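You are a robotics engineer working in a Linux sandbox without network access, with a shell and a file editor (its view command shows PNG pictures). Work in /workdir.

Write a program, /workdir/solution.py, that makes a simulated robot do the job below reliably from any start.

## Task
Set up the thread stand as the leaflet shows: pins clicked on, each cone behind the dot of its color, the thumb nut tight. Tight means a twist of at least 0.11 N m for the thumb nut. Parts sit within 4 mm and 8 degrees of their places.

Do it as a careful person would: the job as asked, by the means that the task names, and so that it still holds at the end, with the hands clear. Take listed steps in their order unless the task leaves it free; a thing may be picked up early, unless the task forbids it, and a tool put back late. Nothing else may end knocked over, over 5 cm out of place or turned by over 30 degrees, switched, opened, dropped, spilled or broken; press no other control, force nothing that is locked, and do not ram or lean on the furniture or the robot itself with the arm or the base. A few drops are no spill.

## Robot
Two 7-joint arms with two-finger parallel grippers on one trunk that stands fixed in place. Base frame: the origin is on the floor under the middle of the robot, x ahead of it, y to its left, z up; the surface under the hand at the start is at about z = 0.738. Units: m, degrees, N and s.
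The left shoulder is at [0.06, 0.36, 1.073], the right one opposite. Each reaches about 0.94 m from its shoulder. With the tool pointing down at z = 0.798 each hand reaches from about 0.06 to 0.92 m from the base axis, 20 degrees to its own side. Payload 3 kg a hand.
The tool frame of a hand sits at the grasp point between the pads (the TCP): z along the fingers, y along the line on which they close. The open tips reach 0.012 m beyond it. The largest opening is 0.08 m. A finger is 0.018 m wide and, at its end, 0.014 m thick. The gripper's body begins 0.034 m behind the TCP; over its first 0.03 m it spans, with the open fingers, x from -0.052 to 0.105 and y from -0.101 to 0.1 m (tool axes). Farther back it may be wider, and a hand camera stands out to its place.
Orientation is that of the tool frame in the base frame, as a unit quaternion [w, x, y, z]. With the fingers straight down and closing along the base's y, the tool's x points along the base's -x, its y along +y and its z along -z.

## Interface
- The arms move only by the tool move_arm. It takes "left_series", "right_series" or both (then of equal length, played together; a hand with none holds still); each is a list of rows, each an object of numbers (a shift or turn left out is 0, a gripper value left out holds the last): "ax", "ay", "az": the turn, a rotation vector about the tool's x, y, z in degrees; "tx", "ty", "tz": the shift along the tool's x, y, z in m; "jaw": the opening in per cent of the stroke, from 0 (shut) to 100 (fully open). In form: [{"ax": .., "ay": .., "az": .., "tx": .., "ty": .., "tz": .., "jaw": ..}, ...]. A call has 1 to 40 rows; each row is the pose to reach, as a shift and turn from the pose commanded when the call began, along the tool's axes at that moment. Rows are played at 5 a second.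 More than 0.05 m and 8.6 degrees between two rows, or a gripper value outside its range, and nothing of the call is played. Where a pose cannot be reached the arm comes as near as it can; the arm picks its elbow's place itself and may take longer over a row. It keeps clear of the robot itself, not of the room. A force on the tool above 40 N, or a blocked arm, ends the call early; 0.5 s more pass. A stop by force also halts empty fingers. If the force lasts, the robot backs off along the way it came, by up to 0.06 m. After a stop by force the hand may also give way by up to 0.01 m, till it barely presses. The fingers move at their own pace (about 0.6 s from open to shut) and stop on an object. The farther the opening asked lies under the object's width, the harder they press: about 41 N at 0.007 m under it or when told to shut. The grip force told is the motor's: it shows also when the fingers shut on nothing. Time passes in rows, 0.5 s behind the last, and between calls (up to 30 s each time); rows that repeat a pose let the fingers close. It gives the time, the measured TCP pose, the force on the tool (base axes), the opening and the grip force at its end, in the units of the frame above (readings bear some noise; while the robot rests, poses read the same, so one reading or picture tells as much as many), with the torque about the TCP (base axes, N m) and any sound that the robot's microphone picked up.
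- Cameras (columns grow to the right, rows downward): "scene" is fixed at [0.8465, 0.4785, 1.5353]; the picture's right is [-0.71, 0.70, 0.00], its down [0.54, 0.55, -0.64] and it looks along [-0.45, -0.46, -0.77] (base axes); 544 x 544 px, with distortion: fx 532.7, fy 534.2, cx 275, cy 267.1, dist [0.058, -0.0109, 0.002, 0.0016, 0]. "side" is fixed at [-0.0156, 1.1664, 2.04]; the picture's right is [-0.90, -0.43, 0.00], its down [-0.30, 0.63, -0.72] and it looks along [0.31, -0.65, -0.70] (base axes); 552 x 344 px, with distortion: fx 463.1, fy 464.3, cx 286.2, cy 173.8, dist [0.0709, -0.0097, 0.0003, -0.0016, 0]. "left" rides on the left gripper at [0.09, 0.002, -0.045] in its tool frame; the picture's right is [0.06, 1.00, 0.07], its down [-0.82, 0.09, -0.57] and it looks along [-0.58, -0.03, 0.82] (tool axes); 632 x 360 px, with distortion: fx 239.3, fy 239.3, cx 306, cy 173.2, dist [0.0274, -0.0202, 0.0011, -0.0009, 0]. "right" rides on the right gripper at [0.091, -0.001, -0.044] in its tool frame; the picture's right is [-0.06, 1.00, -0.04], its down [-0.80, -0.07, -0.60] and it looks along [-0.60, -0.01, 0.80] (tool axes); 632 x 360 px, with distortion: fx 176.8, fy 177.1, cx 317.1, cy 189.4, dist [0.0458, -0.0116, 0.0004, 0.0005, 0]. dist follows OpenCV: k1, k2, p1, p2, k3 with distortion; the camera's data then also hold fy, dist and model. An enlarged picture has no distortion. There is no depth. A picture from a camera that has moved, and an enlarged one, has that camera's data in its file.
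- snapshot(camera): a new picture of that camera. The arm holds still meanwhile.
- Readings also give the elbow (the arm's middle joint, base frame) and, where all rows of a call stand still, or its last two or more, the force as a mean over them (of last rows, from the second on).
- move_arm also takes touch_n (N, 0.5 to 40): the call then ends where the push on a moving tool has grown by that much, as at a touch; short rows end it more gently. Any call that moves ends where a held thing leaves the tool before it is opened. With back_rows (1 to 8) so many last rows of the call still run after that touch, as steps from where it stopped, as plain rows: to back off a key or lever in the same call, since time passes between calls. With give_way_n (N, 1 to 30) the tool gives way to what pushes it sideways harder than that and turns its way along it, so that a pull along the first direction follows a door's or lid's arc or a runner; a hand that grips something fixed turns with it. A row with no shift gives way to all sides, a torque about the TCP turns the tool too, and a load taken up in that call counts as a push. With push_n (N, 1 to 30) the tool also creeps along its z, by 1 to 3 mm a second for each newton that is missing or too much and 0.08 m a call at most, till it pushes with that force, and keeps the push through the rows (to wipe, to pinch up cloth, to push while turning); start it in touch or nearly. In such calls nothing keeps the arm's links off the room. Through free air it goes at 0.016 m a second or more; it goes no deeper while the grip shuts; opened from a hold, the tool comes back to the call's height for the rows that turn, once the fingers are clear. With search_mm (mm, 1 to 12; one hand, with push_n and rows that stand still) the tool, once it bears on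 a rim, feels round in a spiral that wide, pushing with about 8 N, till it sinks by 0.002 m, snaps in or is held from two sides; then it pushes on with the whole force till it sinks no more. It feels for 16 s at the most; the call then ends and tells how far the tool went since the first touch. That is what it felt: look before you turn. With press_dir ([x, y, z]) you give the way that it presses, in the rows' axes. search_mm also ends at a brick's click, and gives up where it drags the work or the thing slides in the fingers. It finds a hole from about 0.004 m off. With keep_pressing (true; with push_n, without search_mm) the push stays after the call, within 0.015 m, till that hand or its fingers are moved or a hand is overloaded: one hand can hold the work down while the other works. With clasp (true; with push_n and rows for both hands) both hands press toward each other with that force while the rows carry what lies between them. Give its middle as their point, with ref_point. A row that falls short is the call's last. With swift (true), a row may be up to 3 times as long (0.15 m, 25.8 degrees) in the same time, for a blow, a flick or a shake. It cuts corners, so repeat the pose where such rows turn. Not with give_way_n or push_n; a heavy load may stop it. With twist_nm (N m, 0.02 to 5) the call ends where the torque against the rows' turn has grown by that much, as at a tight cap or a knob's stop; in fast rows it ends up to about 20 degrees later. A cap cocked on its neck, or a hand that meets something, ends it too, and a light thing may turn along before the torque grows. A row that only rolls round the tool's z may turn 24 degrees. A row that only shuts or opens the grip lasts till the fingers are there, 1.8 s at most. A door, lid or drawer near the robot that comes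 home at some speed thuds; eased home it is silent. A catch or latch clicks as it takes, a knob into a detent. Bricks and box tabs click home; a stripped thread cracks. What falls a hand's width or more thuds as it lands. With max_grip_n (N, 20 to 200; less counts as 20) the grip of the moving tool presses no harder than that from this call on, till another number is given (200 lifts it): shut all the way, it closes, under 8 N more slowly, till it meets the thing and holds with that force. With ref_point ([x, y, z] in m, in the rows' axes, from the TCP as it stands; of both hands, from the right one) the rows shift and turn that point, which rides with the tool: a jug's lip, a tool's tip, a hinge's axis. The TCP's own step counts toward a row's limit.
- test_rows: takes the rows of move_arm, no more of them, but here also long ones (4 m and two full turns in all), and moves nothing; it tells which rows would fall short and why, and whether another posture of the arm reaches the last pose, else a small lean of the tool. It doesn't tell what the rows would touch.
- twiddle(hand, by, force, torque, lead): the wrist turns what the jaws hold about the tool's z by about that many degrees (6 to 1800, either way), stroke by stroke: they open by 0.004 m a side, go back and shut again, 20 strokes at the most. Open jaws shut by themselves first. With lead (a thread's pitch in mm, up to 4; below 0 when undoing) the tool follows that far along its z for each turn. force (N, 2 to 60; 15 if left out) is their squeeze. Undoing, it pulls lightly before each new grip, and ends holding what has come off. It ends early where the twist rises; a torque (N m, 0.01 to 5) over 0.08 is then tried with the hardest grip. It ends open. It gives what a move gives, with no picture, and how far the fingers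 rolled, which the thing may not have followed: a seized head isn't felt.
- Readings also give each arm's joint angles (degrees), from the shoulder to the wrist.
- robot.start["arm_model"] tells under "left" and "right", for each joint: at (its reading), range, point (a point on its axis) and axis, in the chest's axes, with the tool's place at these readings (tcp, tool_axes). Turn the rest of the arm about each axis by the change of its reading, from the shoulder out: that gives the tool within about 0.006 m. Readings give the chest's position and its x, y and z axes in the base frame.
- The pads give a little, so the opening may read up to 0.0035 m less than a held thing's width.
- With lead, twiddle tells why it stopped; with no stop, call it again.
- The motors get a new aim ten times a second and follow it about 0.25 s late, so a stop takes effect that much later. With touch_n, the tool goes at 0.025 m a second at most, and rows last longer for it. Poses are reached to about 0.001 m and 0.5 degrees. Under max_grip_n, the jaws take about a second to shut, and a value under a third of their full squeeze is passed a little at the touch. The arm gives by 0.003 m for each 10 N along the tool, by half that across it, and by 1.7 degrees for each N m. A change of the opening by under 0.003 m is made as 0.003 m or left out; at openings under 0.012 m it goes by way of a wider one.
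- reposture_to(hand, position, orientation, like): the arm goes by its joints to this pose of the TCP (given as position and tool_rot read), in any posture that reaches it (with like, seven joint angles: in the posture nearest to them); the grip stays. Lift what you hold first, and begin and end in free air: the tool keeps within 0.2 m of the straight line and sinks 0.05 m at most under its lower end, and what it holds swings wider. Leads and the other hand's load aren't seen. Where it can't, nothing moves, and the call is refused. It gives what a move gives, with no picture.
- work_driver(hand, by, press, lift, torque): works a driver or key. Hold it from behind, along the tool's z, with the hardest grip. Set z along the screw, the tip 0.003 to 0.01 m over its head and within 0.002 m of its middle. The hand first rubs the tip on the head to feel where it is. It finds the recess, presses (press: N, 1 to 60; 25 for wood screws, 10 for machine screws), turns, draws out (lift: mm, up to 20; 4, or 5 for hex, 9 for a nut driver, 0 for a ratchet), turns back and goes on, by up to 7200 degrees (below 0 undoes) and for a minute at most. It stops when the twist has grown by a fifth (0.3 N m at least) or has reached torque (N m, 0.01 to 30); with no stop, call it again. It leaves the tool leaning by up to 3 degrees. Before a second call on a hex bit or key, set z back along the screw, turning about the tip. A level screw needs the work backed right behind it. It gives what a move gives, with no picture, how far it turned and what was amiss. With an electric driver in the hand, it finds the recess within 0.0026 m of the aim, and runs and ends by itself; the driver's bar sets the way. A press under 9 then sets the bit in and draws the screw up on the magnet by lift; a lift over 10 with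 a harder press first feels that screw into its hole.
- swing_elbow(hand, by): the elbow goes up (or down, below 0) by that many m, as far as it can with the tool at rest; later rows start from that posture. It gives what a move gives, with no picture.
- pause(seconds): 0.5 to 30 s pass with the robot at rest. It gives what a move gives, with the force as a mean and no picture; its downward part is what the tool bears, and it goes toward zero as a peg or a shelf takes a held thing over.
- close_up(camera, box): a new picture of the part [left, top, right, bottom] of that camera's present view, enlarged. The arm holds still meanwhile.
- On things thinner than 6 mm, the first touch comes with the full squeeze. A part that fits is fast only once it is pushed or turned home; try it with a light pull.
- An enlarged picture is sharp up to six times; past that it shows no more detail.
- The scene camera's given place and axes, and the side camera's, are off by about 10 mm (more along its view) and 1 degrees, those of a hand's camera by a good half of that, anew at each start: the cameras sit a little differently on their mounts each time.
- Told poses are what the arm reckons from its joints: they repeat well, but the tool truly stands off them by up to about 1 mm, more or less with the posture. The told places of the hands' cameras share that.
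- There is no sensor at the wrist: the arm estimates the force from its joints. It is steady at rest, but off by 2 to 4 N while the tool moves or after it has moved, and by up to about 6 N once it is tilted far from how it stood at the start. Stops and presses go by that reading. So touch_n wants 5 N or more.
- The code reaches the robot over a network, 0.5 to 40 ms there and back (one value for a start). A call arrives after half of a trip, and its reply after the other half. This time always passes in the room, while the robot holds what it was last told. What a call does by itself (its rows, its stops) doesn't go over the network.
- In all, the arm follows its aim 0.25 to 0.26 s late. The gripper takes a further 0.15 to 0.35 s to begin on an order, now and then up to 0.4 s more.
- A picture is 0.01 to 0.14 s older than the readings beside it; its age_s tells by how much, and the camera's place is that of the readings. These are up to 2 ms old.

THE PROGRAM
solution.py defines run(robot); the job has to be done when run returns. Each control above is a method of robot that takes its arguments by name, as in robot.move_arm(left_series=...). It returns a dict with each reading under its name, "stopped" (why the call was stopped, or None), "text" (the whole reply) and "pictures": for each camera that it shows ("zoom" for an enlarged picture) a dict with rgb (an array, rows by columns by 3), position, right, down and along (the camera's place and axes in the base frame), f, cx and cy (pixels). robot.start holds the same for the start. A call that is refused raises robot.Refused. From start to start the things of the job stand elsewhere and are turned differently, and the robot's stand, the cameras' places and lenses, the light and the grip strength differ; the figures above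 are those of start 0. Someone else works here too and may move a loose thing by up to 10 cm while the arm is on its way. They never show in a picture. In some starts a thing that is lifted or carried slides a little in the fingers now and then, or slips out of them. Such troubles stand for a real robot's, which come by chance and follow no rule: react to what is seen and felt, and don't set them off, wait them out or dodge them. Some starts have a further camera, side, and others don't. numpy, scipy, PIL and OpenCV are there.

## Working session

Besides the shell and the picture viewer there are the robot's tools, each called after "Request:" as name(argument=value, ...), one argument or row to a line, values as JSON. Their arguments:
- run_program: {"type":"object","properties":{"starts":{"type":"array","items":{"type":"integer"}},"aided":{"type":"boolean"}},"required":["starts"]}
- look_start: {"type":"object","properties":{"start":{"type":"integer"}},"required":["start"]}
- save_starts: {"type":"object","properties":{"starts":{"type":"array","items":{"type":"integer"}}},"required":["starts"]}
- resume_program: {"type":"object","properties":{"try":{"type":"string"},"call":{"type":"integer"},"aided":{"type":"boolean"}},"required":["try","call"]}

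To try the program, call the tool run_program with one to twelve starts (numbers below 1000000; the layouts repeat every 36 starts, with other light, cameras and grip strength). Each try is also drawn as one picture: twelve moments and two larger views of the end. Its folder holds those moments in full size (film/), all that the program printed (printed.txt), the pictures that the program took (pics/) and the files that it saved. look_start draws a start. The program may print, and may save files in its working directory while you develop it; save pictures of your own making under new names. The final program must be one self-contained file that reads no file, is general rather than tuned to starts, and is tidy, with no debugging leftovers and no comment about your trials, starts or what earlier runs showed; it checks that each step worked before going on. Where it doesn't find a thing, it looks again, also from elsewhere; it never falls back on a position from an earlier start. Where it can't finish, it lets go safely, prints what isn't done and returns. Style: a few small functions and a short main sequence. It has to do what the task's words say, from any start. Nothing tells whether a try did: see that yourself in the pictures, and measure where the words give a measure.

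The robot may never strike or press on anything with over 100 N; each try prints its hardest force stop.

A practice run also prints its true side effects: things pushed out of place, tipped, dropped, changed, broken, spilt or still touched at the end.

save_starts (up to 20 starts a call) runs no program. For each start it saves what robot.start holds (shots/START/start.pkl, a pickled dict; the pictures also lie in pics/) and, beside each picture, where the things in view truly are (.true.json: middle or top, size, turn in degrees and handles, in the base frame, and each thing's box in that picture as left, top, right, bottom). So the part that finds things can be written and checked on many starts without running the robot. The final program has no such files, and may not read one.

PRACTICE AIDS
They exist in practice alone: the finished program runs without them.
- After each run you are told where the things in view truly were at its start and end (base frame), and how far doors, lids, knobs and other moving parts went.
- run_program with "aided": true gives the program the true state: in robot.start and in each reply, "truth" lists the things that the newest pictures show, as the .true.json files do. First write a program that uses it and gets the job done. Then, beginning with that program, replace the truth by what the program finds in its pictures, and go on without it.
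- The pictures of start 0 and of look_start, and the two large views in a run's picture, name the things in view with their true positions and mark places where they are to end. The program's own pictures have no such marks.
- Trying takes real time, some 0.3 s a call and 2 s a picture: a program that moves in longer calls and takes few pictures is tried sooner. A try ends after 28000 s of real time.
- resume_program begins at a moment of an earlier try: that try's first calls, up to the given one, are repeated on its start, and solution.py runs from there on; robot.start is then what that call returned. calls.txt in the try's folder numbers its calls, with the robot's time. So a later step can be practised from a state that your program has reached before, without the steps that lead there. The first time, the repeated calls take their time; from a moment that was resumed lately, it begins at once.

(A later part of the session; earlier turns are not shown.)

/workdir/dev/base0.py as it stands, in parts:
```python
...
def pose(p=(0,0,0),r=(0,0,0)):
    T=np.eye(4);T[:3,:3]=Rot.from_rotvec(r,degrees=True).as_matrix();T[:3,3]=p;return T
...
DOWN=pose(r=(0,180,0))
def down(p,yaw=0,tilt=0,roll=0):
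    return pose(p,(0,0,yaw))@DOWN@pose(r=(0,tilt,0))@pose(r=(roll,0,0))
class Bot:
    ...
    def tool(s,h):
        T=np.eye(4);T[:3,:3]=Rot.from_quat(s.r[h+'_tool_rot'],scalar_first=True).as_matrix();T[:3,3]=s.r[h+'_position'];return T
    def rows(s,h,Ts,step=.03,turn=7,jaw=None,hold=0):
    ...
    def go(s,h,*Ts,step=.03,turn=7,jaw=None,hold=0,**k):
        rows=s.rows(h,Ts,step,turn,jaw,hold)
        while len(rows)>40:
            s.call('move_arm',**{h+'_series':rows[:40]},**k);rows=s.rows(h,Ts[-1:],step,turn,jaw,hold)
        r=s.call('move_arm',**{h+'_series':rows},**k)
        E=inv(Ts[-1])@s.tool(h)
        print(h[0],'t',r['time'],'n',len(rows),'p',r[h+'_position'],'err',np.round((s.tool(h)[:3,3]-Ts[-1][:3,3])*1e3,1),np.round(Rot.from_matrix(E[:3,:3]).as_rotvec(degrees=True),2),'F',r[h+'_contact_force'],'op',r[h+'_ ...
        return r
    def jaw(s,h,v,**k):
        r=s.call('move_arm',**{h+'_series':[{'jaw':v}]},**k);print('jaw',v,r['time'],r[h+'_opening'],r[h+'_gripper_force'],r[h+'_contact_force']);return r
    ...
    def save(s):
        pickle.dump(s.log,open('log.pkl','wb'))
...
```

View /workdir/pics/m1.png

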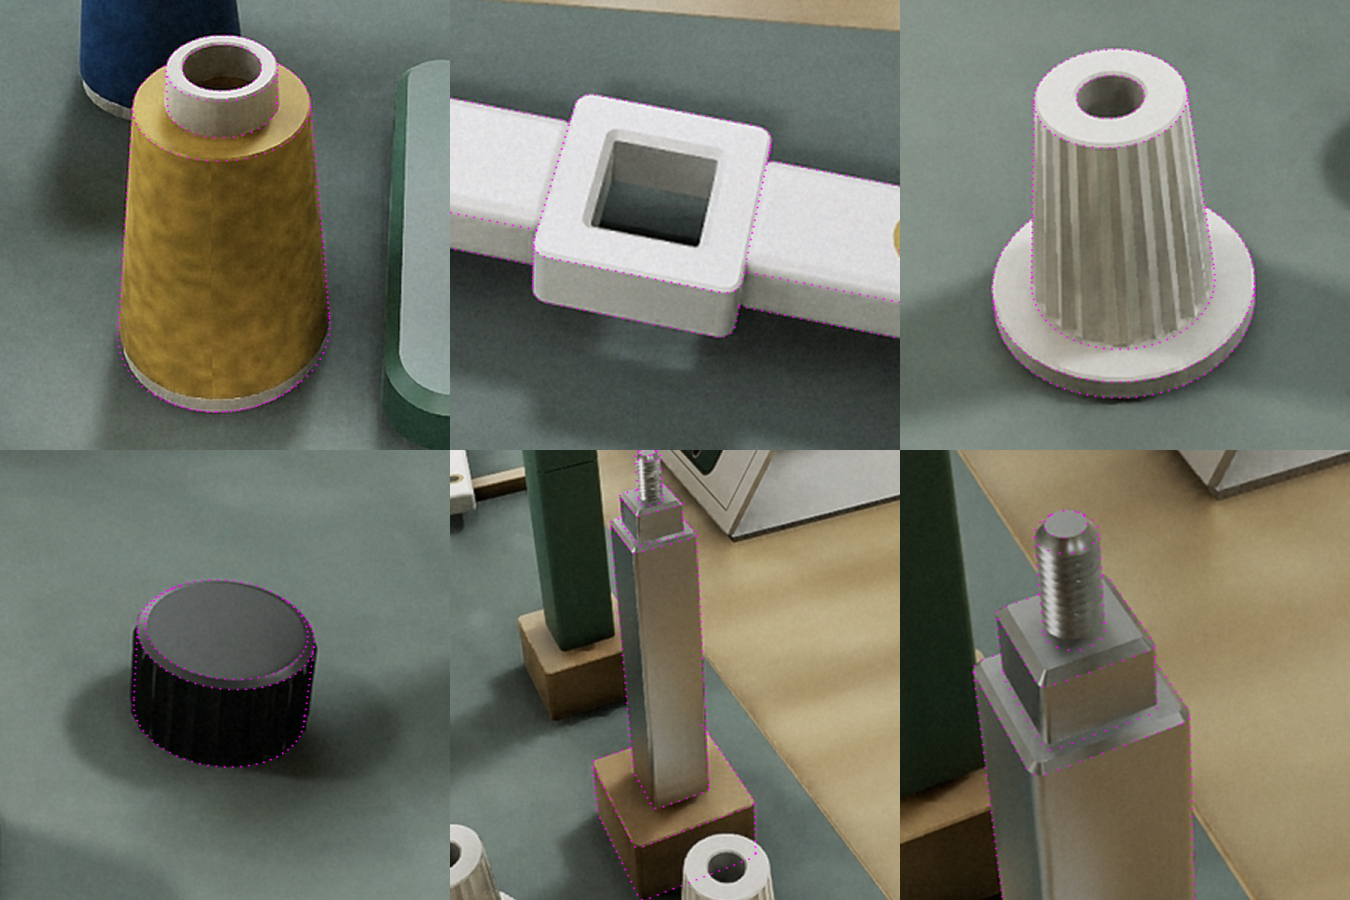

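```bash
cd /workdir; cat >> dev/base0.py <<'E'
E
cat > dev/quiet.py <<'E'
import builtins
_log=open('log.txt','w')
def print(*a,**k): builtins.print(*a,file=_log,flush=True)
KNOWN=('time','left_','right_','chest','left joints','right joints')
def extra(r):
    e=[l for l in r['text'].split('\n') if not l.startswith(KNOWN)]
    if e: print('      >>',e)
E
cat > dev/e3.py <<'E'
def run(robot):
    b=Bot(robot)
    _c=b.call
    def call(n,**k):
        r=_c(n,**k)
        if n not in('close_up','snapshot'):extra(r)
        return r
    b.call=call
    B=pose([.4660,.0982,.7635],[0,0,-88.8]);z0=.745
    at=lambda x,y,z:(B@[x/1e3,y/1e3,z/1e3,1])[:3]
    up=lambda T,d:pose([0,0,d])@T
    def travel(h,T,z=.95,jaw=None):
        A=b.tool(h);A[2,3]=max(z,A[2,3]);C=T.copy();C[2,3]=z
        b.go(h,A,C,jaw=jaw);b.go(h,T)
    def pick(h,T,w,z=.95):
        travel(h,up(T,.04),z,jaw=w/.8);b.go(h,T,step=.015);b.jaw(h,0);b.go(h,up(T,.04),step=.01)
    def inhand(h,d=.03,half=.05): b.at(h,(b.tool(h)@[0,0,d,1])[:3],half)
    b.go('right',down([.4,-.4,1.1]))
    h='left'
    for p,x,off in(([.3385,.1063],-33,0),([.338,.023],33,1),([.365,-.045],99,2)):
        print('--- pin off',off)
        pick(h,down([*p,z0+.062]),30)
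        T=down(at(x+off,-18,62));travel(h,up(T,.014));b.go(h,up(T,.011));inhand(h);b.at('scene',at(x,-18,20),.04)
        b.go(h,up(T,-.004),step=.002,touch_n=8)
        if off<2: r=b.call('move_arm',left_series=[{}]*8,push_n=28)
        else: r=b.call('move_arm',left_series=[{}]*8,push_n=28,search_mm=4)
        print(r['time'],(b.tool(h)-T)[:3,3]*1e3,r['left_contact_force'],r['stopped']);inhand(h)
        b.go(h,up(T,.004),step=.001,touch_n=5);b.jaw(h,30);b.go(h,up(T,.06));inhand(h,.09)
    print('--- lying pin')
    P=pose([.3159,.1596,.758],[0,0,57])@pose(r=(0,97.4,0))
    G=pose([0,0,.06])@pose(r=(0,0,0))@DOWN@pose(r=(0,-65,0))
    print(P@G)
    pick(h,P@G,30);inhand(h,.01,.07)
    T=pose(at(-99,-18,0),[0,0,-90])@G;print(b.call('test_rows',left_series=b.rows(h,[up(T,.1)])[-1:])['text'])
    b.go(h,up(b.tool(h),.1));b.at('scene',b.tool(h)[:3,3],.12)
    b.go(h,up(P@G,.001),step=.015);b.jaw(h,30);b.go(h,up(P@G,.1))
    G=pose([0,0,.066])@pose(r=(0,0,180))@DOWN@pose(r=(0,50,0))
    b.go(h,down([.4,.45,1.05]))
    h='right'
    for p,x,off in(([.4537,-.1698],-33,0),([.383,-.242],33,1),([.528,-.231],99,2)):
        print('--- holder off',off)
        pick(h,down([*p,z0+.032],0),45)
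        T=down(at(x+off,-18,13+32));travel(h,up(T,.075));b.go(h,up(T,.072));inhand(h,.02,.04);b.at('scene',at(x,-18,80),.04)
        r=b.go(h,up(T,.006),step=.004,touch_n=6)
        if r['stopped']:
            r=b.call('move_arm',right_series=[{}]*4,push_n=8,search_mm=4);print(r['time'],(b.tool(h)-T)[:3,3]*1e3,r['right_contact_force'],r['stopped'])
        b.jaw(h,50);b.go(h,up(T,.07));inhand(h,.09)
    b.go(h,down([.4,-.4,1.05]))
    h='left'
    for p,x,s in(([.527,.306],-33,60),([.432,.271],33,81),([.457,.379],99,66)):
        print('--- cone',s)
        pick(h,down([*p,z0+s/1e3],0 if x!=33 else -30),60)
        T=down(at(x,-18,17+s),-90);travel(h,up(T,.07),z=1.0);inhand(h,.03,.06)
        r=b.go(h,up(T,-.004),step=.004,touch_n=6)
        b.jaw(h,70);b.go(h,up(T,.07));inhand(h,.09,.06);b.at('scene',at(x,-18,40),.06)
    b.go(h,down([.4,.45,1.05]))
    h='right'
    for p,s,zs,w in(([.5932,-.1358],95,2,40),([.5942,-.2157],95,92,40)):
        print('--- mast')
        pick(h,down([*p,z0+.001+s/1e3],.7),w);inhand(h,.05,.06)
        T=down(at(0,44,zs+s),1.2);travel(h,up(T,.028),z=1.03);b.go(h,up(T,.025));inhand(h,.09,.03);b.at('scene',at(0,44,zs+30),.04)
        r=b.go(h,up(T,-.004),step=.002,touch_n=6)
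        r=b.call('move_arm',right_series=[{}]*4,push_n=25,search_mm=4);print(r['time'],(b.tool(h)-T)[:3,3]*1e3,r['right_contact_force'],r['stopped'])
        b.jaw(h,50);b.go(h,up(T,.07));inhand(h,.09,.06)
    print('--- bar')
    pick(h,down([.5913,.1015,z0+.008+.011],-7.8),45,z=1.05);inhand(h,.01,.04)
    T=down(at(0,44,92+104.5+11),1.2);travel(h,up(T,.028),z=1.05);b.go(h,up(T,.025));inhand(h,.02,.03);b.at('scene',T[:3,3],.04)
    r=b.go(h,up(T,-.004),step=.002,touch_n=6)
    r=b.call('move_arm',right_series=[{}]*4,push_n=15,search_mm=4);print(r['time'],(b.tool(h)-T)[:3,3]*1e3,r['right_contact_force'],r['stopped'])
    b.jaw(h,60);b.go(h,up(T,.06));inhand(h,.07,.03)
    print('--- nut')
    pick(h,down([.511,-.1431,z0+.015],0),45,z=1.05);inhand(h,.01,.03)
    T=down(at(0,44,92+114.5+15),1.2);travel(h,up(T,.022),z=1.05);b.go(h,up(T,.018));inhand(h,.02,.03);b.at('scene',T[:3,3],.04)
    r=b.go(h,up(T,0),step=.002,touch_n=6);inhand(h,.02,.03)
    for i in range(3):
        r=b.call('twiddle',hand=h,by=1800,force=20,torque=.16,lead=1);print(r['time'],(b.tool(h)-T)[:3,3]*1e3,r['right_contact_force'],r['stopped'],b.dt);inhand(h,.02,.03)
    b.jaw(h,60);b.go(h,up(T,.06));inhand(h,.07,.03)
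    b.save()
E
cat dev/base0.py dev/quiet.py dev/e3.py > solution.py
```

```text
(no output)
```

Request:
run_program(
  starts=[0],
)

```text
start 0: the program ran to its end; ended at 527 s after 218 calls; force stops 3, the hardest at 143 N; side effects: none; picture: runs/006_start0/film.png
truly, at the start (base frame, m): thread stand base middle [0.466, 0.098, 0.765], turned -89.0 degrees; cone holder middle [0.59, -0.263, 0.764], turned -81.0 degrees; red thread cone middle [0.381, 0.372, 0.783], turned -141.0 degrees; cone holder middle [0.383, -0.242, 0.764], turned 102.0 degrees; blue thread cone middle [0.527, 0.306, 0.783], turned 96.0 degrees; cone holder middle [0.454, -0.17, 0.764], turned 141.0 degrees; yellow thread cone middle [0.432, 0.271, 0.783], turned 132.0 degrees; cone holder middle [0.528, -0.231, 0.764], turned 2.0 degrees; black thread cone middle [0.457, 0.379, 0.783], turned -83.0 degrees; lower mast middle [0.594, -0.136, 0.801], turned -89.0 degrees; upper mast middle [0.595, -0.216, 0.809], turned -89.0 degrees; thread guide bar middle [0.591, 0.101, 0.758], turned 82.0 degrees; spool pin middle [0.337, 0.193, 0.754], turned 57.0 degrees; spool pin middle [0.338, 0.106, 0.785], turned 150.0 degrees; spool pin middle [0.338, 0.023, 0.785], turned 128.0 degrees; spool pin middle [0.365, -0.045, 0.785], turned 74.0 degrees
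truly, at the end (base frame, m): thread stand base middle [0.469, 0.097, 0.765], turned -90.0 degrees; cone holder middle [0.59, -0.263, 0.764], turned -81.0 degrees; red thread cone middle [0.381, 0.372, 0.783], turned -141.0 degrees; cone holder middle [0.452, 0.064, 0.795], turned 101.0 degrees; blue thread cone middle [0.452, 0.129, 0.818], turned 5.0 degrees; cone holder middle [0.451, 0.13, 0.795], turned 140.0 degrees; yellow thread cone middle [0.452, 0.064, 0.818], turned 71.0 degrees; cone holder middle [0.451, -0.002, 0.797], turned 1.0 degrees; black thread cone middle [0.451, -0.002, 0.821], turned -173.0 degrees; lower mast middle [0.513, 0.097, 0.82], turned -94.0 degrees; upper mast middle [0.513, 0.097, 0.918], turned -96.0 degrees; thread guide bar middle [0.591, 0.101, 0.758], turned 82.0 degrees; spool pin middle [0.338, 0.192, 0.754], turned 57.0 degrees; spool pin middle [0.451, 0.13, 0.803], turned 150.0 degrees; spool pin middle [0.451, 0.064, 0.803], turned 127.0 degrees; spool pin middle [0.451, -0.002, 0.805], turned 66.0 degrees
```

```bash
cd /workdir; D=$(ls -d runs/*_start0 | tail -1); sed -E 's/ p \[[^]]*\]//; s/ +[0-9.]+s$//; s/\] \[[^]]*\] F/] F/; s/ +/ /g' $D/log.txt | awk '/^[lr] t/ && !/touch|force|block|left the/ {l=$0; next} {if(l) print l; l=""; print}' | cut -c1-330
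```

```text
r t 2.5 n 10 err [-0.8 -0.3 -0.6] F [0.9, 1.7, -0.2] op 0.0801 0.0
--- pin off 0
l t 8.3 n 3 err [ 0.1 0.2 -0.3] F [0.2, -1.2, -0.7] op 0.0302 0.1
jaw 0 9.4 0.0081 41.0 [0.2, -1.4, -1.3]
l t 15.2 n 1 err [0.6 0.3 0.4] F [-0.4, -1.4, -1.8] op 0.0081 41.6
 >> ["stopped in row 6 (left hand): the force on the tool changed by as much as was asked; the commanded pose now lies on the row's line, as far along as the tool got"]
l t 17.0 n 8 err [ 0.8 -0. 9.2] F [1.1, 0.2, 1.3] op 0.0081 40.7 stopped in row 6 (left hand): the force on the tool changed by as much as was asked; the commanded pose now lies on the row's line, as far along as the tool got
 >> ['heard: snap']
19.1 [ 0.88715216 -0.415799 -0.9 ] [-7.9, 3.6, 27.4] None
l t 20.6 n 5 err [ 1. -0.3 -4.9] F [-1.8, 1.4, 15.8] op 0.0081 41.1
jaw 30 22.2 0.0241 0.2 [-1.4, -0.5, -0.3]
l t 23.3 n 3 err [-1.7 0.7 -6.7] F [-0.5, -1.8, 0.5] op 0.0241 0.1
--- pin off 1
l t 28.1 n 3 err [ 0.5 -0.2 0.3] F [-1.4, -1.5, 0.8] op 0.03 0.1
jaw 0 29.3 0.0081 40.8 [0.1, -0.8, -0.3]
l t 34.8 n 1 err [-0. 0.1 0.7] F [0.0, -0.8, 0.1] op 0.0081 40.7
 >> ["stopped in row 6 (left hand): the force on the tool changed by as much as was asked; the commanded pose now lies on the row's line, as far along as the tool got"]
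l t 36.6 n 8 err [-0.2 0.5 9.3] F [-0.8, -0.5, -0.8] op 0.0081 40.5 stopped in row 6 (left hand): the force on the tool changed by as much as was asked; the commanded pose now lies on the row's line, as far along as the tool got
 >> ['heard: snap']
38.7 [ 8.84010027e-01 -3.04932040e-02 1.11022302e-13] [-5.5, 5.7, 27.4] None
l t 40.2 n 5 err [ 0.9 -0. -4. ] F [-0.6, 3.4, 18.6] op 0.0081 40.6
jaw 30 42.2 0.0241 0.0 [1.5, -0.9, -1.3]
l t 43.3 n 3 err [-2. 0.1 -7.7] F [0.0, -0.7, -0.8] op 0.0241 0.1
--- pin off 2
l t 47.9 n 3 err [-0.2 0.1 0.6] F [-1.4, -2.7, 0.3] op 0.03 0.0
jaw 0 49.0 0.0081 40.9 [-1.1, -2.4, -2.1]
l t 54.5 n 1 err [-0. 0.5 -0.2] F [-0.4, -1.5, -0.1] op 0.0081 41.4
 >> ["stopped in row 5 (left hand): the force on the tool changed by as much as was asked; the commanded pose now lies on the row's line, as far along as the tool got"]
l t 56.1 n 8 err [ 0.6 0.8 11. ] F [-1.0, 1.4, 0.4] op 0.0081 40.9 stopped in row 5 (left hand): the force on the tool changed by as much as was asked; the commanded pose now lies on the row's line, as far along as the tool got
 >> ['the left tool went since the first touch: [-0.0027, 0.0032, -0.0042]']
73.2 [-2.11913211 3.85481259 1.6 ] [-2.1, -1.2, 9.5] None
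 >> ["stopped in row 6 (left hand): the force on the tool changed by as much as was asked; the commanded pose now lies on the row's line, as far along as the tool got"]
l t 75.2 n 6 err [-0.9 1.7 -2.6] F [-2.9, 1.8, 4.3] op 0.0078 40.6 stopped in row 6 (left hand): the force on the tool changed by as much as was asked; the commanded pose now lies on the row's line, as far along as the tool got
jaw 30 76.7 0.0238 0.0 [-0.7, -0.7, 0.9]
l t 77.8 n 2 err [-0.1 0.3 -2. ] F [-0.1, -1.4, -0.5] op 0.0238 0.0
--- lying pin
[[-0.45985395 -0.83867057 -0.29183219 0.34830617]
 [-0.70811298 0.54463904 -0.44938216 0.20950113]
 [ 0.53582679 0. -0.84432793 0.75027226]
 [ 0. 0. 0. 1. ]]
l t 82.7 n 6 err [ 0.2 -0.2 0.3] F [-2.5, -1.1, 0.7] op 0.03 0.1
 >> ['stops so far: 1, the hardest at 141 N', 'stopped in row 3 (left hand): the force on the tool passed its limit at 141 N (the readings are from after the stop); the commanded pose is now the measured one']
l t 83.9 n 3 err [-0.4 0.7 10. ] F [-1.4, -2.2, 0.9] op 0.0297 0.1 stopped in row 3 (left hand): the force on the tool passed its limit at 141 N (the readings are from after the stop); the commanded pose is now the measured one
 >> ['stops so far: 1, the hardest at 141 N']
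jaw 0 85.0 0.007 41.0 [-0.9, -3.1, -0.8]
 >> ['stops so far: 1, the hardest at 141 N']
l t 86.1 n 3 err [ 0.2 -0.2 -0.5] F [-1.0, -2.2, -0.1] op 0.007 41.5
 >> ['every row is in reach']
every row is in reach
 >> ['stops so far: 1, the hardest at 141 N']
l t 87.5 n 4 err [-0.6 0.4 -0.2] F [0.2, -1.0, -1.0] op 0.007 41.5
 >> ['stops so far: 2, the hardest at 143 N', 'stopped in row 10 (left hand): the force on the tool passed its limit at 143 N (the readings are from after the stop); the commanded pose is now the measured one']
l t 90.2 n 10 err [ 0.4 -0.8 9.1] F [-0.1, -2.1, 0.0] op 0.007 41.2 stopped in row 10 (left hand): the force on the tool passed its limit at 143 N (the readings are from after the stop); the commanded pose is now the measured one
 >> ['stops so far: 2, the hardest at 143 N']
jaw 30 91.3 0.0241 0.1 [-0.7, -1.9, -0.5]
 >> ['stops so far: 2, the hardest at 143 N']
l t 92.4 n 3 err [ 0.1 -0. -0.5] F [-1.6, -0.9, -1.3] op 0.0241 0.0
 >> ['stops so far: 2, the hardest at 143 N']
l t 95.1 n 11 err [ 0.5 0.9 -0.9] F [-0.2, -2.9, -0.5] op 0.0241 0.0
--- holder off 0
 >> ['stops so far: 2, the hardest at 143 N']
r t 98.2 n 11 err [ 0.1 -0.1 -0.6] F [-0.3, 2.6, 1.9] op 0.0451 0.1
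 >> ['stops so far: 2, the hardest at 143 N']
r t 99.7 n 5 err [ 0.7 0.4 -0. ] F [-0.4, 1.9, -0.8] op 0.0451 0.0
 >> ['stops so far: 2, the hardest at 143 N']
r t 100.9 n 3 err [ 0.4 -0.1 0.3] F [-0.6, 2.4, 1.0] op 0.0451 0.0
 >> ['stops so far: 2, the hardest at 143 N']
jaw 0 102.5 0.0221 40.6 [-0.5, 0.2, 0.8]
 >> ['stops so far: 2, the hardest at 143 N']
r t 103.8 n 4 err [-0.7 -0.4 -0.6] F [0.4, 2.3, -2.1] op 0.0221 41.4
 >> ['stops so far: 2, the hardest at 143 N']
r t 107.5 n 16 err [0.3 0.4 1.3] F [-0.5, 1.7, 0.7] op 0.0221 40.6
 >> ['stops so far: 2, the hardest at 143 N']
r t 108.8 n 3 err [-0.6 -0.6 -0.4] F [-0.4, 0.6, -0.4] op 0.0221 41.0
 >> ['stops so far: 2, the hardest at 143 N']
r t 109.5 n 1 err [-0.5 -0. 0.5] F [0.2, 1.9, 1.0] op 0.0221 41.3
 >> ['stops so far: 2, the hardest at 143 N']
r t 113.5 n 17 err [ 0.3 -0.1 -0.1] F [0.1, 1.5, -1.1] op 0.0221 40.4
 >> ['stops so far: 2, the hardest at 143 N']
jaw 50 114.6 0.0403 0.1 [0.4, 1.5, -1.0]
 >> ['stops so far: 2, the hardest at 143 N']
r t 115.7 n 3 err [ 0.1 -0. -0.3] F [0.4, 2.3, -0.6] op 0.0403 0.0
--- holder off 1
 >> ['stops so far: 2, the hardest at 143 N']
r t 119.4 n 16 err [-0.2 0.7 0.8] F [-0.7, 1.5, 0.6] op 0.0451 0.0
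 >> ['stops so far: 2, the hardest at 143 N']
r t 121.0 n 5 err [-0.2 0.3 0.2] F [-0.2, 1.9, -0.4] op 0.0451 0.0
 >> ['stops so far: 2, the hardest at 143 N']
r t 122.1 n 3 err [ 0.8 -0.6 0.5] F [0.5, 1.3, 1.1] op 0.0451 0.2
 >> ['stops so far: 2, the hardest at 143 N']
jaw 0 123.2 0.0224 41.1 [-0.4, 2.1, 0.9]
 >> ['stops so far: 2, the hardest at 143 N']
r t 124.5 n 4 err [-0.4 0.1 0.2] F [0.4, 1.4, 0.8] op 0.0224 40.7
 >> ['stops so far: 2, the hardest at 143 N']
r t 128.3 n 16 err [1.1 0.2 0.8] F [0.4, 3.0, 0.7] op 0.0224 40.5
 >> ['stops so far: 2, the hardest at 143 N']
r t 129.5 n 3 err [ 0.2 -0.5 -0.3] F [0.3, 0.7, 1.0] op 0.0224 41.3
 >> ['stops so far: 2, the hardest at 143 N']
r t 130.2 n 1 err [-0.1 -0.3 -0.3] F [2.2, 1.7, -0.8] op 0.0224 40.8
 >> ['stops so far: 2, the hardest at 143 N']
r t 134.1 n 17 err [ 0.7 0.8 -0.1] F [-0.3, 1.3, -0.4] op 0.0224 41.0
 >> ['stops so far: 2, the hardest at 143 N']
jaw 50 135.3 0.0403 0.2 [-0.3, 1.2, -0.2]
 >> ['stops so far: 2, the hardest at 143 N']
r t 136.4 n 3 err [-0.4 -0.7 0.1] F [1.8, 2.0, 0.2] op 0.0403 0.1
--- holder off 2
 >> ['stops so far: 2, the hardest at 143 N']
r t 139.7 n 14 err [-1.2 -0.9 0.2] F [1.0, 1.5, -0.3] op 0.0454 0.0
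 >> ['stops so far: 2, the hardest at 143 N']
r t 141.2 n 5 err [-0.7 0.4 -0.8] F [1.1, 2.2, 1.0] op 0.0454 0.0
 >> ['stops so far: 2, the hardest at 143 N']
r t 142.3 n 3 err [ 0.2 -0.6 0.8] F [-0.9, 2.9, 2.1] op 0.0454 0.1
 >> ['stops so far: 2, the hardest at 143 N']
jaw 0 144.0 0.0221 40.8 [-1.9, 1.4, -1.7]
 >> ['stops so far: 2, the hardest at 143 N']
r t 145.3 n 4 err [ 0.1 -0.5 -0.8] F [1.1, 0.8, 0.4] op 0.0221 41.2
 >> ['stops so far: 2, the hardest at 143 N']
r t 148.6 n 14 err [-1.1 0.6 0.3] F [0.6, 1.1, 0.2] op 0.0221 41.0
 >> ['stops so far: 2, the hardest at 143 N']
r t 149.7 n 3 err [-1.2 -0.5 0.7] F [-1.4, 3.4, -0.8] op 0.0221 41.3
 >> ['stops so far: 2, the hardest at 143 N']
r t 150.5 n 1 err [ 1.5 -0.3 -0.3] F [0.6, 2.5, 0.3] op 0.0221 40.8
 >> ['stops so far: 2, the hardest at 143 N']
r t 154.4 n 17 err [ 0.1 0.7 -0.1] F [-0.9, 3.2, 0.4] op 0.0221 40.8
 >> ['stops so far: 2, the hardest at 143 N']
jaw 50 155.5 0.04 0.0 [-0.6, 2.9, 0.4]
 >> ['stops so far: 2, the hardest at 143 N']
r t 156.7 n 3 err [-0.5 -0.2 0.8] F [-0.8, 1.3, 0.4] op 0.04 0.1
 >> ['stops so far: 2, the hardest at 143 N']
r t 160.2 n 15 err [-1.7 0.2 0.4] F [0.2, 0.9, -1.4] op 0.04 0.1
--- cone 60
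 >> ['stops so far: 2, the hardest at 143 N']
l t 163.1 n 9 err [-0.2 -0.2 -0.3] F [-1.0, -1.4, 0.6] op 0.0599 0.0
 >> ['stops so far: 2, the hardest at 143 N']
l t 164.6 n 4 err [ 0.2 0.1 -0.5] F [0.4, -0.2, -1.4] op 0.0599 0.1
 >> ['stops so far: 2, the hardest at 143 N']
l t 165.7 n 3 err [-0.7 -0.1 0.5] F [0.7, -1.6, 0.4] op 0.0599 0.1
 >> ['stops so far: 2, the hardest at 143 N']
jaw 0 167.6 0.0378 41.1 [0.9, -1.9, 0.3]
 >> ['stops so far: 2, the hardest at 143 N']
l t 168.9 n 4 err [ 0.5 0.1 -0.4] F [-0.1, -1.7, -0.4] op 0.0378 41.2
 >> ['stops so far: 2, the hardest at 143 N']
l t 173.3 n 19 err [-1.8 0.1 -0.5] F [0.2, -1.3, 0.4] op 0.0378 41.3
 >> ['stops so far: 2, the hardest at 143 N']
l t 174.5 n 3 err [ 0.1 -0.1 0.3] F [0.2, -0.7, -1.9] op 0.0378 40.9
 >> ['stops so far: 2, the hardest at 143 N', "stopped in row 19 (left hand): the force on the tool changed by as much as was asked; the commanded pose now lies on the row's line, as far along as the tool got"]
l t 179.0 n 19 err [0.1 0.2 4. ] F [-1.5, 0.5, 0.6] op 0.0378 40.8 stopped in row 19 (left hand): the force on the tool changed by as much as was asked; the commanded pose now lies on the row's line, as far along as the tool got
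 >> ['stops so far: 2, the hardest at 143 N']
jaw 70 179.9 0.056 0.1 [-1.4, 0.7, 0.2]
 >> ['stops so far: 2, the hardest at 143 N']
l t 181.0 n 3 err [ 0.3 -0. 0. ] F [0.3, -0.3, -1.0] op 0.056 0.0
--- cone 81
 >> ['stops so far: 2, the hardest at 143 N']
l t 183.8 n 11 err [-0.7 -0.5 0.2] F [0.0, 0.6, -0.2] op 0.0599 0.0
 >> ['stops so far: 2, the hardest at 143 N']
l t 184.9 n 3 err [0.7 0. 0.4] F [-0.3, -0.8, -0.4] op 0.0599 0.1
 >> ['stops so far: 2, the hardest at 143 N']
l t 186.0 n 3 err [-0.7 0.1 -0.5] F [-0.6, -1.7, -1.2] op 0.0599 0.0
 >> ['stops so far: 2, the hardest at 143 N']
jaw 0 187.3 0.0216 41.0 [-0.2, -1.6, -1.1]
 >> ['stops so far: 2, the hardest at 143 N']
l t 188.8 n 5 err [-0.1 0. -0.4] F [-1.0, 0.5, -2.3] op 0.0216 40.8
 >> ['stops so far: 2, the hardest at 143 N']
l t 192.2 n 14 err [ 0.4 -0.3 0.4] F [-1.1, -1.0, -0.9] op 0.0216 41.2
 >> ['stops so far: 2, the hardest at 143 N']
l t 193.3 n 3 err [ 0.3 -0.1 0.1] F [-1.2, -0.2, 0.7] op 0.0216 41.3
 >> ['stops so far: 2, the hardest at 143 N', "stopped in row 19 (left hand): the force on the tool changed by as much as was asked; the commanded pose now lies on the row's line, as far along as the tool got"]
l t 197.9 n 19 err [0.6 0.6 3.1] F [-1.1, -1.4, 2.2] op 0.0216 41.2 stopped in row 19 (left hand): the force on the tool changed by as much as was asked; the commanded pose now lies on the row's line, as far along as the tool got
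 >> ['stops so far: 2, the hardest at 143 N']
jaw 70 199.0 0.0557 0.0 [-1.3, -1.2, 1.3]
 >> ['stops so far: 2, the hardest at 143 N']
l t 200.1 n 3 err [-0.1 -0.1 0.3] F [-0.1, -2.2, -1.6] op 0.0557 0.1
--- cone 66
 >> ['stops so far: 2, the hardest at 143 N']
l t 203.5 n 14 err [-0.4 0.2 -0.7] F [0.1, -2.0, -2.1] op 0.0596 0.0
 >> ['stops so far: 2, the hardest at 143 N']
l t 204.9 n 4 err [ 0.3 0.1 -0.7] F [-0.5, -1.2, 0.1] op 0.0596 0.0
 >> ['stops so far: 2, the hardest at 143 N']
l t 206.0 n 3 err [-0.4 -0.5 0.9] F [-0.9, -0.6, -0.5] op 0.0596 0.0
 >> ['stops so far: 2, the hardest at 143 N']
jaw 0 207.8 0.0367 41.1 [-1.5, -1.2, -0.6]
 >> ['stops so far: 2, the hardest at 143 N']
l t 209.2 n 4 err [ 0.4 -0.4 0.3] F [0.6, -1.0, -0.8] op 0.0367 41.1
 >> ['stops so far: 2, the hardest at 143 N']
l t 213.5 n 18 err [-2.4 -0.3 -0.3] F [-1.2, -1.3, -0.8] op 0.0367 41.2
 >> ['stops so far: 2, the hardest at 143 N']
l t 214.6 n 3 err [ 0.4 0.6 -0.6] F [-0.8, -1.8, 0.1] op 0.0367 41.1
 >> ['stops so far: 2, the hardest at 143 N', "stopped in row 19 (left hand): the force on the tool changed by as much as was asked; the commanded pose now lies on the row's line, as far along as the tool got"]
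l t 219.1 n 19 err [0.9 0.3 6.2] F [0.0, -0.3, 1.1] op 0.0367 40.8 stopped in row 19 (left hand): the force on the tool changed by as much as was asked; the commanded pose now lies on the row's line, as far along as the tool got
 >> ['stops so far: 2, the hardest at 143 N']
jaw 70 220.2 0.0557 0.1 [0.5, -0.3, 0.2]
 >> ['stops so far: 2, the hardest at 143 N']
l t 221.3 n 3 err [0.1 0.1 0. ] F [-0.4, -0.8, 0.0] op 0.0557 0.1
 >> ['stops so far: 2, the hardest at 143 N']
l t 225.1 n 16 err [1. 0. 0.3] F [0.4, -1.7, -0.3] op 0.0557 0.1
--- mast
 >> ['stops so far: 2, the hardest at 143 N']
r t 228.2 n 13 err [-0.3 -0.2 0.5] F [-0.6, 2.1, -0.8] op 0.04 0.1
 >> ['stops so far: 2, the hardest at 143 N']
r t 229.3 n 3 err [0.1 0.4 0.3] F [-0.2, 1.0, 1.3] op 0.04 0.1
 >> ['stops so far: 2, the hardest at 143 N']
r t 230.4 n 3 err [ 0.3 -0.6 -0.7] F [0.3, 0.5, 1.5] op 0.04 0.0
 >> ['stops so far: 2, the hardest at 143 N']
jaw 0 231.6 0.0193 40.8 [-0.8, 1.7, 1.0]
 >> ['stops so far: 2, the hardest at 143 N']
r t 233.1 n 5 err [-1. 0.2 0.1] F [0.7, 1.7, -1.4] op 0.0193 40.8
 >> ['stops so far: 2, the hardest at 143 N']
r t 236.4 n 14 err [ 0.2 -1.2 0.7] F [0.2, 2.1, -2.2] op 0.0193 41.2
 >> ['stops so far: 2, the hardest at 143 N']
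r t 237.9 n 5 err [-0.3 0.2 -0.3] F [0.1, 2.1, -0.4] op 0.0193 41.1
 >> ['stops so far: 2, the hardest at 143 N']
r t 238.6 n 1 err [ 0.1 -0.7 0.5] F [-1.0, 2.1, 0.2] op 0.0193 40.8
 >> ['stops so far: 2, the hardest at 143 N', "stopped in row 15 (right hand): the force on the tool changed by as much as was asked; the commanded pose now lies on the row's line, as far along as the tool got"]
r t 242.5 n 15 err [ 0.4 -0. 2.6] F [-1.0, 2.2, 2.3] op 0.0193 41.2 stopped in row 15 (right hand): the force on the tool changed by as much as was asked; the commanded pose now lies on the row's line, as far along as the tool got
 >> ['the right tool went since the first touch: [-0.0035, -0.0007, -0.0006]', 'stops so far: 2, the hardest at 143 N']
259.6 [-2.99035007 -0.52146647 -1.9 ] [4.8, -8.5, 10.4] None
 >> ['stops so far: 2, the hardest at 143 N']
jaw 50 261.1 0.0403 0.0 [1.2, 1.0, 1.3]
 >> ['stops so far: 2, the hardest at 143 N']
r t 262.2 n 3 err [-3. 2.1 -4.6] F [-0.3, 2.2, 0.7] op 0.0403 0.0
--- mast
 >> ['stops so far: 2, the hardest at 143 N']
r t 265.2 n 12 err [1.4 0.7 0.7] F [-0.3, 3.4, 1.3] op 0.0403 0.1
 >> ['stops so far: 2, the hardest at 143 N']
r t 266.3 n 3 err [-0.1 0.1 0.2] F [0.1, 3.7, 0.1] op 0.0403 0.2
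 >> ['stops so far: 2, the hardest at 143 N']
r t 267.4 n 3 err [0.5 0.3 0.1] F [-0.2, 2.7, 0.0] op 0.0403 0.0
 >> ['stops so far: 2, the hardest at 143 N']
jaw 0 268.7 0.0171 40.8 [0.0, 1.6, 0.3]
 >> ['stops so far: 2, the hardest at 143 N']
r t 270.3 n 5 err [-0.4 -0.2 0.6] F [-0.6, 4.0, -0.1] op 0.0171 41.2
 >> ['stops so far: 2, the hardest at 143 N']
r t 274.0 n 16 err [-0.7 0.7 -1.7] F [2.5, 2.5, 1.6] op 0.0171 41.2
 >> ['stops so far: 2, the hardest at 143 N']
r t 274.9 n 2 err [0.3 0.7 0.3] F [1.1, 3.1, -0.1] op 0.0171 41.1
 >> ['stops so far: 2, the hardest at 143 N']
r t 275.6 n 1 err [ 0. -0.6 -0.1] F [-0.9, 3.0, -0.4] op 0.0171 40.4
 >> ['stops so far: 2, the hardest at 143 N', "stopped in row 15 (right hand): the force on the tool changed by as much as was asked; the commanded pose now lies on the row's line, as far along as the tool got"]
r t 279.6 n 15 err [ 0. -0.1 2.8] F [0.9, 2.3, -0.2] op 0.0171 40.7 stopped in row 15 (right hand): the force on the tool changed by as much as was asked; the commanded pose now lies on the row's line, as far along as the tool got
 >> ['the right tool went since the first touch: [0.0005, -0.0002, -0.0001]', 'stops so far: 2, the hardest at 143 N']
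296.7 [ 0.60964993 -0.22146647 -1.2 ] [-0.1, 1.9, 7.4] None
 >> ['stops so far: 2, the hardest at 143 N']
jaw 50 298.3 0.04 0.0 [0.6, 2.4, 1.0]
 >> ['stops so far: 2, the hardest at 143 N']
r t 299.4 n 3 err [-0.8 -1.1 -4.7] F [-0.3, 1.3, 0.5] op 0.04 0.1
--- bar
 >> ['stops so far: 2, the hardest at 143 N']
r t 301.0 n 5 err [ 1. -0.2 -0.4] F [0.2, 1.1, -1.0] op 0.0451 0.0
 >> ['stops so far: 2, the hardest at 143 N']
r t 303.4 n 9 err [-2.5 3.9 8.1] F [-7.3, 3.7, 15.1] op 0.0451 0.2
 >> ['stops so far: 3, the hardest at 143 N', 'stopped in row 3 (right hand): the force on the tool passed its limit at 57 N (the readings are from after the stop); the commanded pose is now the measured one']
r t 304.4 n 4 err [-3. 8. 46.3] F [-6.7, 1.4, 6.2] op 0.0451 0.2 stopped in row 3 (right hand): the force on the tool passed its limit at 57 N (the readings are from after the stop); the commanded pose is now the measured one
 >> ['stops so far: 3, the hardest at 143 N']
jaw 0 306.2 0.0 29.0 [-5.9, 2.4, 9.5]
 >> ['stops so far: 3, the hardest at 143 N']
r t 307.2 n 2 err [0.8 2.6 8.3] F [-7.9, 5.1, 23.9] op 0.0 28.7
 >> ['stops so far: 3, the hardest at 143 N']
r t 309.9 n 11 err [ -4.4 -3.9 -14.3] F [-0.5, 2.5, -0.2] op 0.0 28.9
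 >> ['stops so far: 3, the hardest at 143 N']
r t 310.8 n 2 err [-0.8 0.5 0.4] F [-1.2, 3.7, -0.8] op 0.0 28.6
 >> ['stops so far: 3, the hardest at 143 N']
r t 311.6 n 1 err [ 0.2 -0.4 0.1] F [0.9, 2.4, 0.3] op 0.0 28.7
 >> ['stops so far: 3, the hardest at 143 N', "stopped in row 6 (right hand): the force on the tool changed by as much as was asked; the commanded pose now lies on the row's line, as far along as the tool got"]
r t 313.2 n 15 err [ 0.6 0.1 25.1] F [0.7, 3.1, 1.2] op 0.0 28.7 stopped in row 6 (right hand): the force on the tool changed by as much as was asked; the commanded pose now lies on the row's line, as far along as the tool got
 >> ['the right tool went since the first touch: [-0.0003, -0.001, 0.0]', 'stops so far: 3, the hardest at 143 N']
330.4 [ 0.70964993 -0.32146647 21.1 ] [0.6, 2.4, 7.5] None
 >> ['stops so far: 3, the hardest at 143 N']
jaw 60 332.2 0.0482 0.1 [-0.3, 2.8, 1.4]
 >> ['stops so far: 3, the hardest at 143 N']
r t 333.1 n 2 err [-1.1 -0.3 -4.1] F [0.7, 2.0, -0.7] op 0.0482 0.1
--- nut
 >> ['stops so far: 3, the hardest at 143 N']
r t 335.6 n 10 err [-0.1 -0.7 -1.8] F [-0.6, 3.8, -0.4] op 0.0454 0.1
 >> ['stops so far: 3, the hardest at 143 N']
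r t 337.9 n 9 err [-0.8 0. -0.1] F [-0.5, 1.7, 1.6] op 0.0454 0.0
 >> ['stops so far: 3, the hardest at 143 N']
r t 339.1 n 3 err [-0.7 -0.3 0. ] F [0.0, 2.2, 1.8] op 0.0454 0.1
 >> ['stops so far: 3, the hardest at 143 N']
jaw 0 340.7 0.0272 41.1 [0.1, 2.3, 1.7]
 >> ['stops so far: 3, the hardest at 143 N']
r t 342.0 n 4 err [-0.4 -0.3 0.2] F [0.1, 1.7, 0.3] op 0.0272 40.9
 >> ['stops so far: 3, the hardest at 143 N']
r t 346.2 n 18 err [-1.4 -0. 0. ] F [0.4, 1.9, -0.8] op 0.0272 41.0
 >> ['stops so far: 3, the hardest at 143 N']
r t 347.2 n 2 err [-0.3 -0.4 -0.1] F [-0.3, 1.3, -0.4] op 0.0272 41.1
 >> ['stops so far: 3, the hardest at 143 N']
r t 347.9 n 1 err [0.9 0.7 0.2] F [0.3, 1.2, 1.4] op 0.0272 41.4
 >> ['stops so far: 3, the hardest at 143 N', "stopped in row 8 (right hand): the force on the tool changed by as much as was asked; the commanded pose now lies on the row's line, as far along as the tool got"]
r t 350.1 n 10 err [ 0.5 0.6 10.6] F [0.0, 1.7, 0.8] op 0.0272 41.4 stopped in row 8 (right hand): the force on the tool changed by as much as was asked; the commanded pose now lies on the row's line, as far along as the tool got
 >> ['stops so far: 3, the hardest at 143 N', 'fingers rolled: 950.0', 'strokes: 6']
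412.5 [-0.79035007 -1.02146647 10.3 ] [0.5, 0.8, 0.0] None 140.31241464614868
 >> ['stops so far: 3, the hardest at 143 N', 'fingers rolled: 900.0', 'strokes: 6']
475.7 [-1.39035007 -2.32146647 8. ] [0.6, 2.2, 0.6] None 137.88863325119019
 >> ['stops so far: 3, the hardest at 143 N', 'fingers rolled: 378.0', 'strokes: 5', 'stopped: the twist at the wrist rose to the torque asked for']
522.4 [-0.69035007 -2.62146647 7.6 ] [0.8, 2.3, 0.3] the twist at the wrist rose to the torque asked for 108.21537446975708
 >> ['stops so far: 3, the hardest at 143 N']
jaw 60 523.3 0.0482 0.1 [0.8, 2.4, 0.3]
 >> ['stops so far: 3, the hardest at 143 N']
```

```bash
cd /workdir; cat > dev/show.py <<'E'
import sys,pickle,numpy as np,cv2
L=pickle.load(open(sys.argv[1]+'/log.pkl','rb'))
if len(sys.argv)<3: print(' '.join(f"{i}:{p['cam'][:2]}@{p['read']['time']:.0f}" for i,p in enumerate(L) if 'cam' in p));sys.exit()
cols=int(sys.argv[2]);ims=[]
for i in map(int,sys.argv[3:]):
    p=L[i];im=p['rgb']
    if p['cam'] in('left','right'):im=im[::-1,::-1][:357,91:-91]
    else: im=cv2.resize(im,(450,450*im.shape[0]//im.shape[1]),interpolation=cv2.INTER_AREA);im=im[max(0,(len(im)-357)//2):][:357]
    o=np.zeros((357,450,3),'u1');o[:len(im)]=im;ims.append(o)
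while len(ims)%cols:ims.append(ims[0]*0)
cv2.imwrite('/workdir/pics/m1.png',np.vstack([np.hstack(ims[i:i+cols]) for i in range(0,len(ims),cols)])[...,::-1])
E
python3 dev/show.py runs/006_start0;python3 dev/show.py runs/006_start0 4 0 11 12 14 16 23 26 32 33 34 37 38 44 45 46 51
```

```text
0:le@15 1:sc@15 2:le@19 3:le@23 4:le@35 5:sc@35 6:le@39 7:le@43 8:le@54 9:sc@54 10:le@73 11:le@78 12:le@86 13:sc@88 14:ri@110 15:sc@110 16:ri@116 17:ri@130 18:sc@130 19:ri@136 20:ri@150 21:sc@150 22:ri@157 23:le@174 24:le@181 25:sc@181 26:le@193 27:le@200 28:sc@200 29:le@215 30:le@221 31:sc@221 32:ri@233 33:ri@239 34:sc@239 35:ri@262 36:ri@270 37:ri@276 38:sc@276 39:ri@299 40:ri@307 41:ri@312 42:sc@312 43:ri@333 44:ri@342 45:ri@348 46:sc@348 47:ri@350 48:ri@412 49:ri@476 50:ri@522 51:ri@527
```

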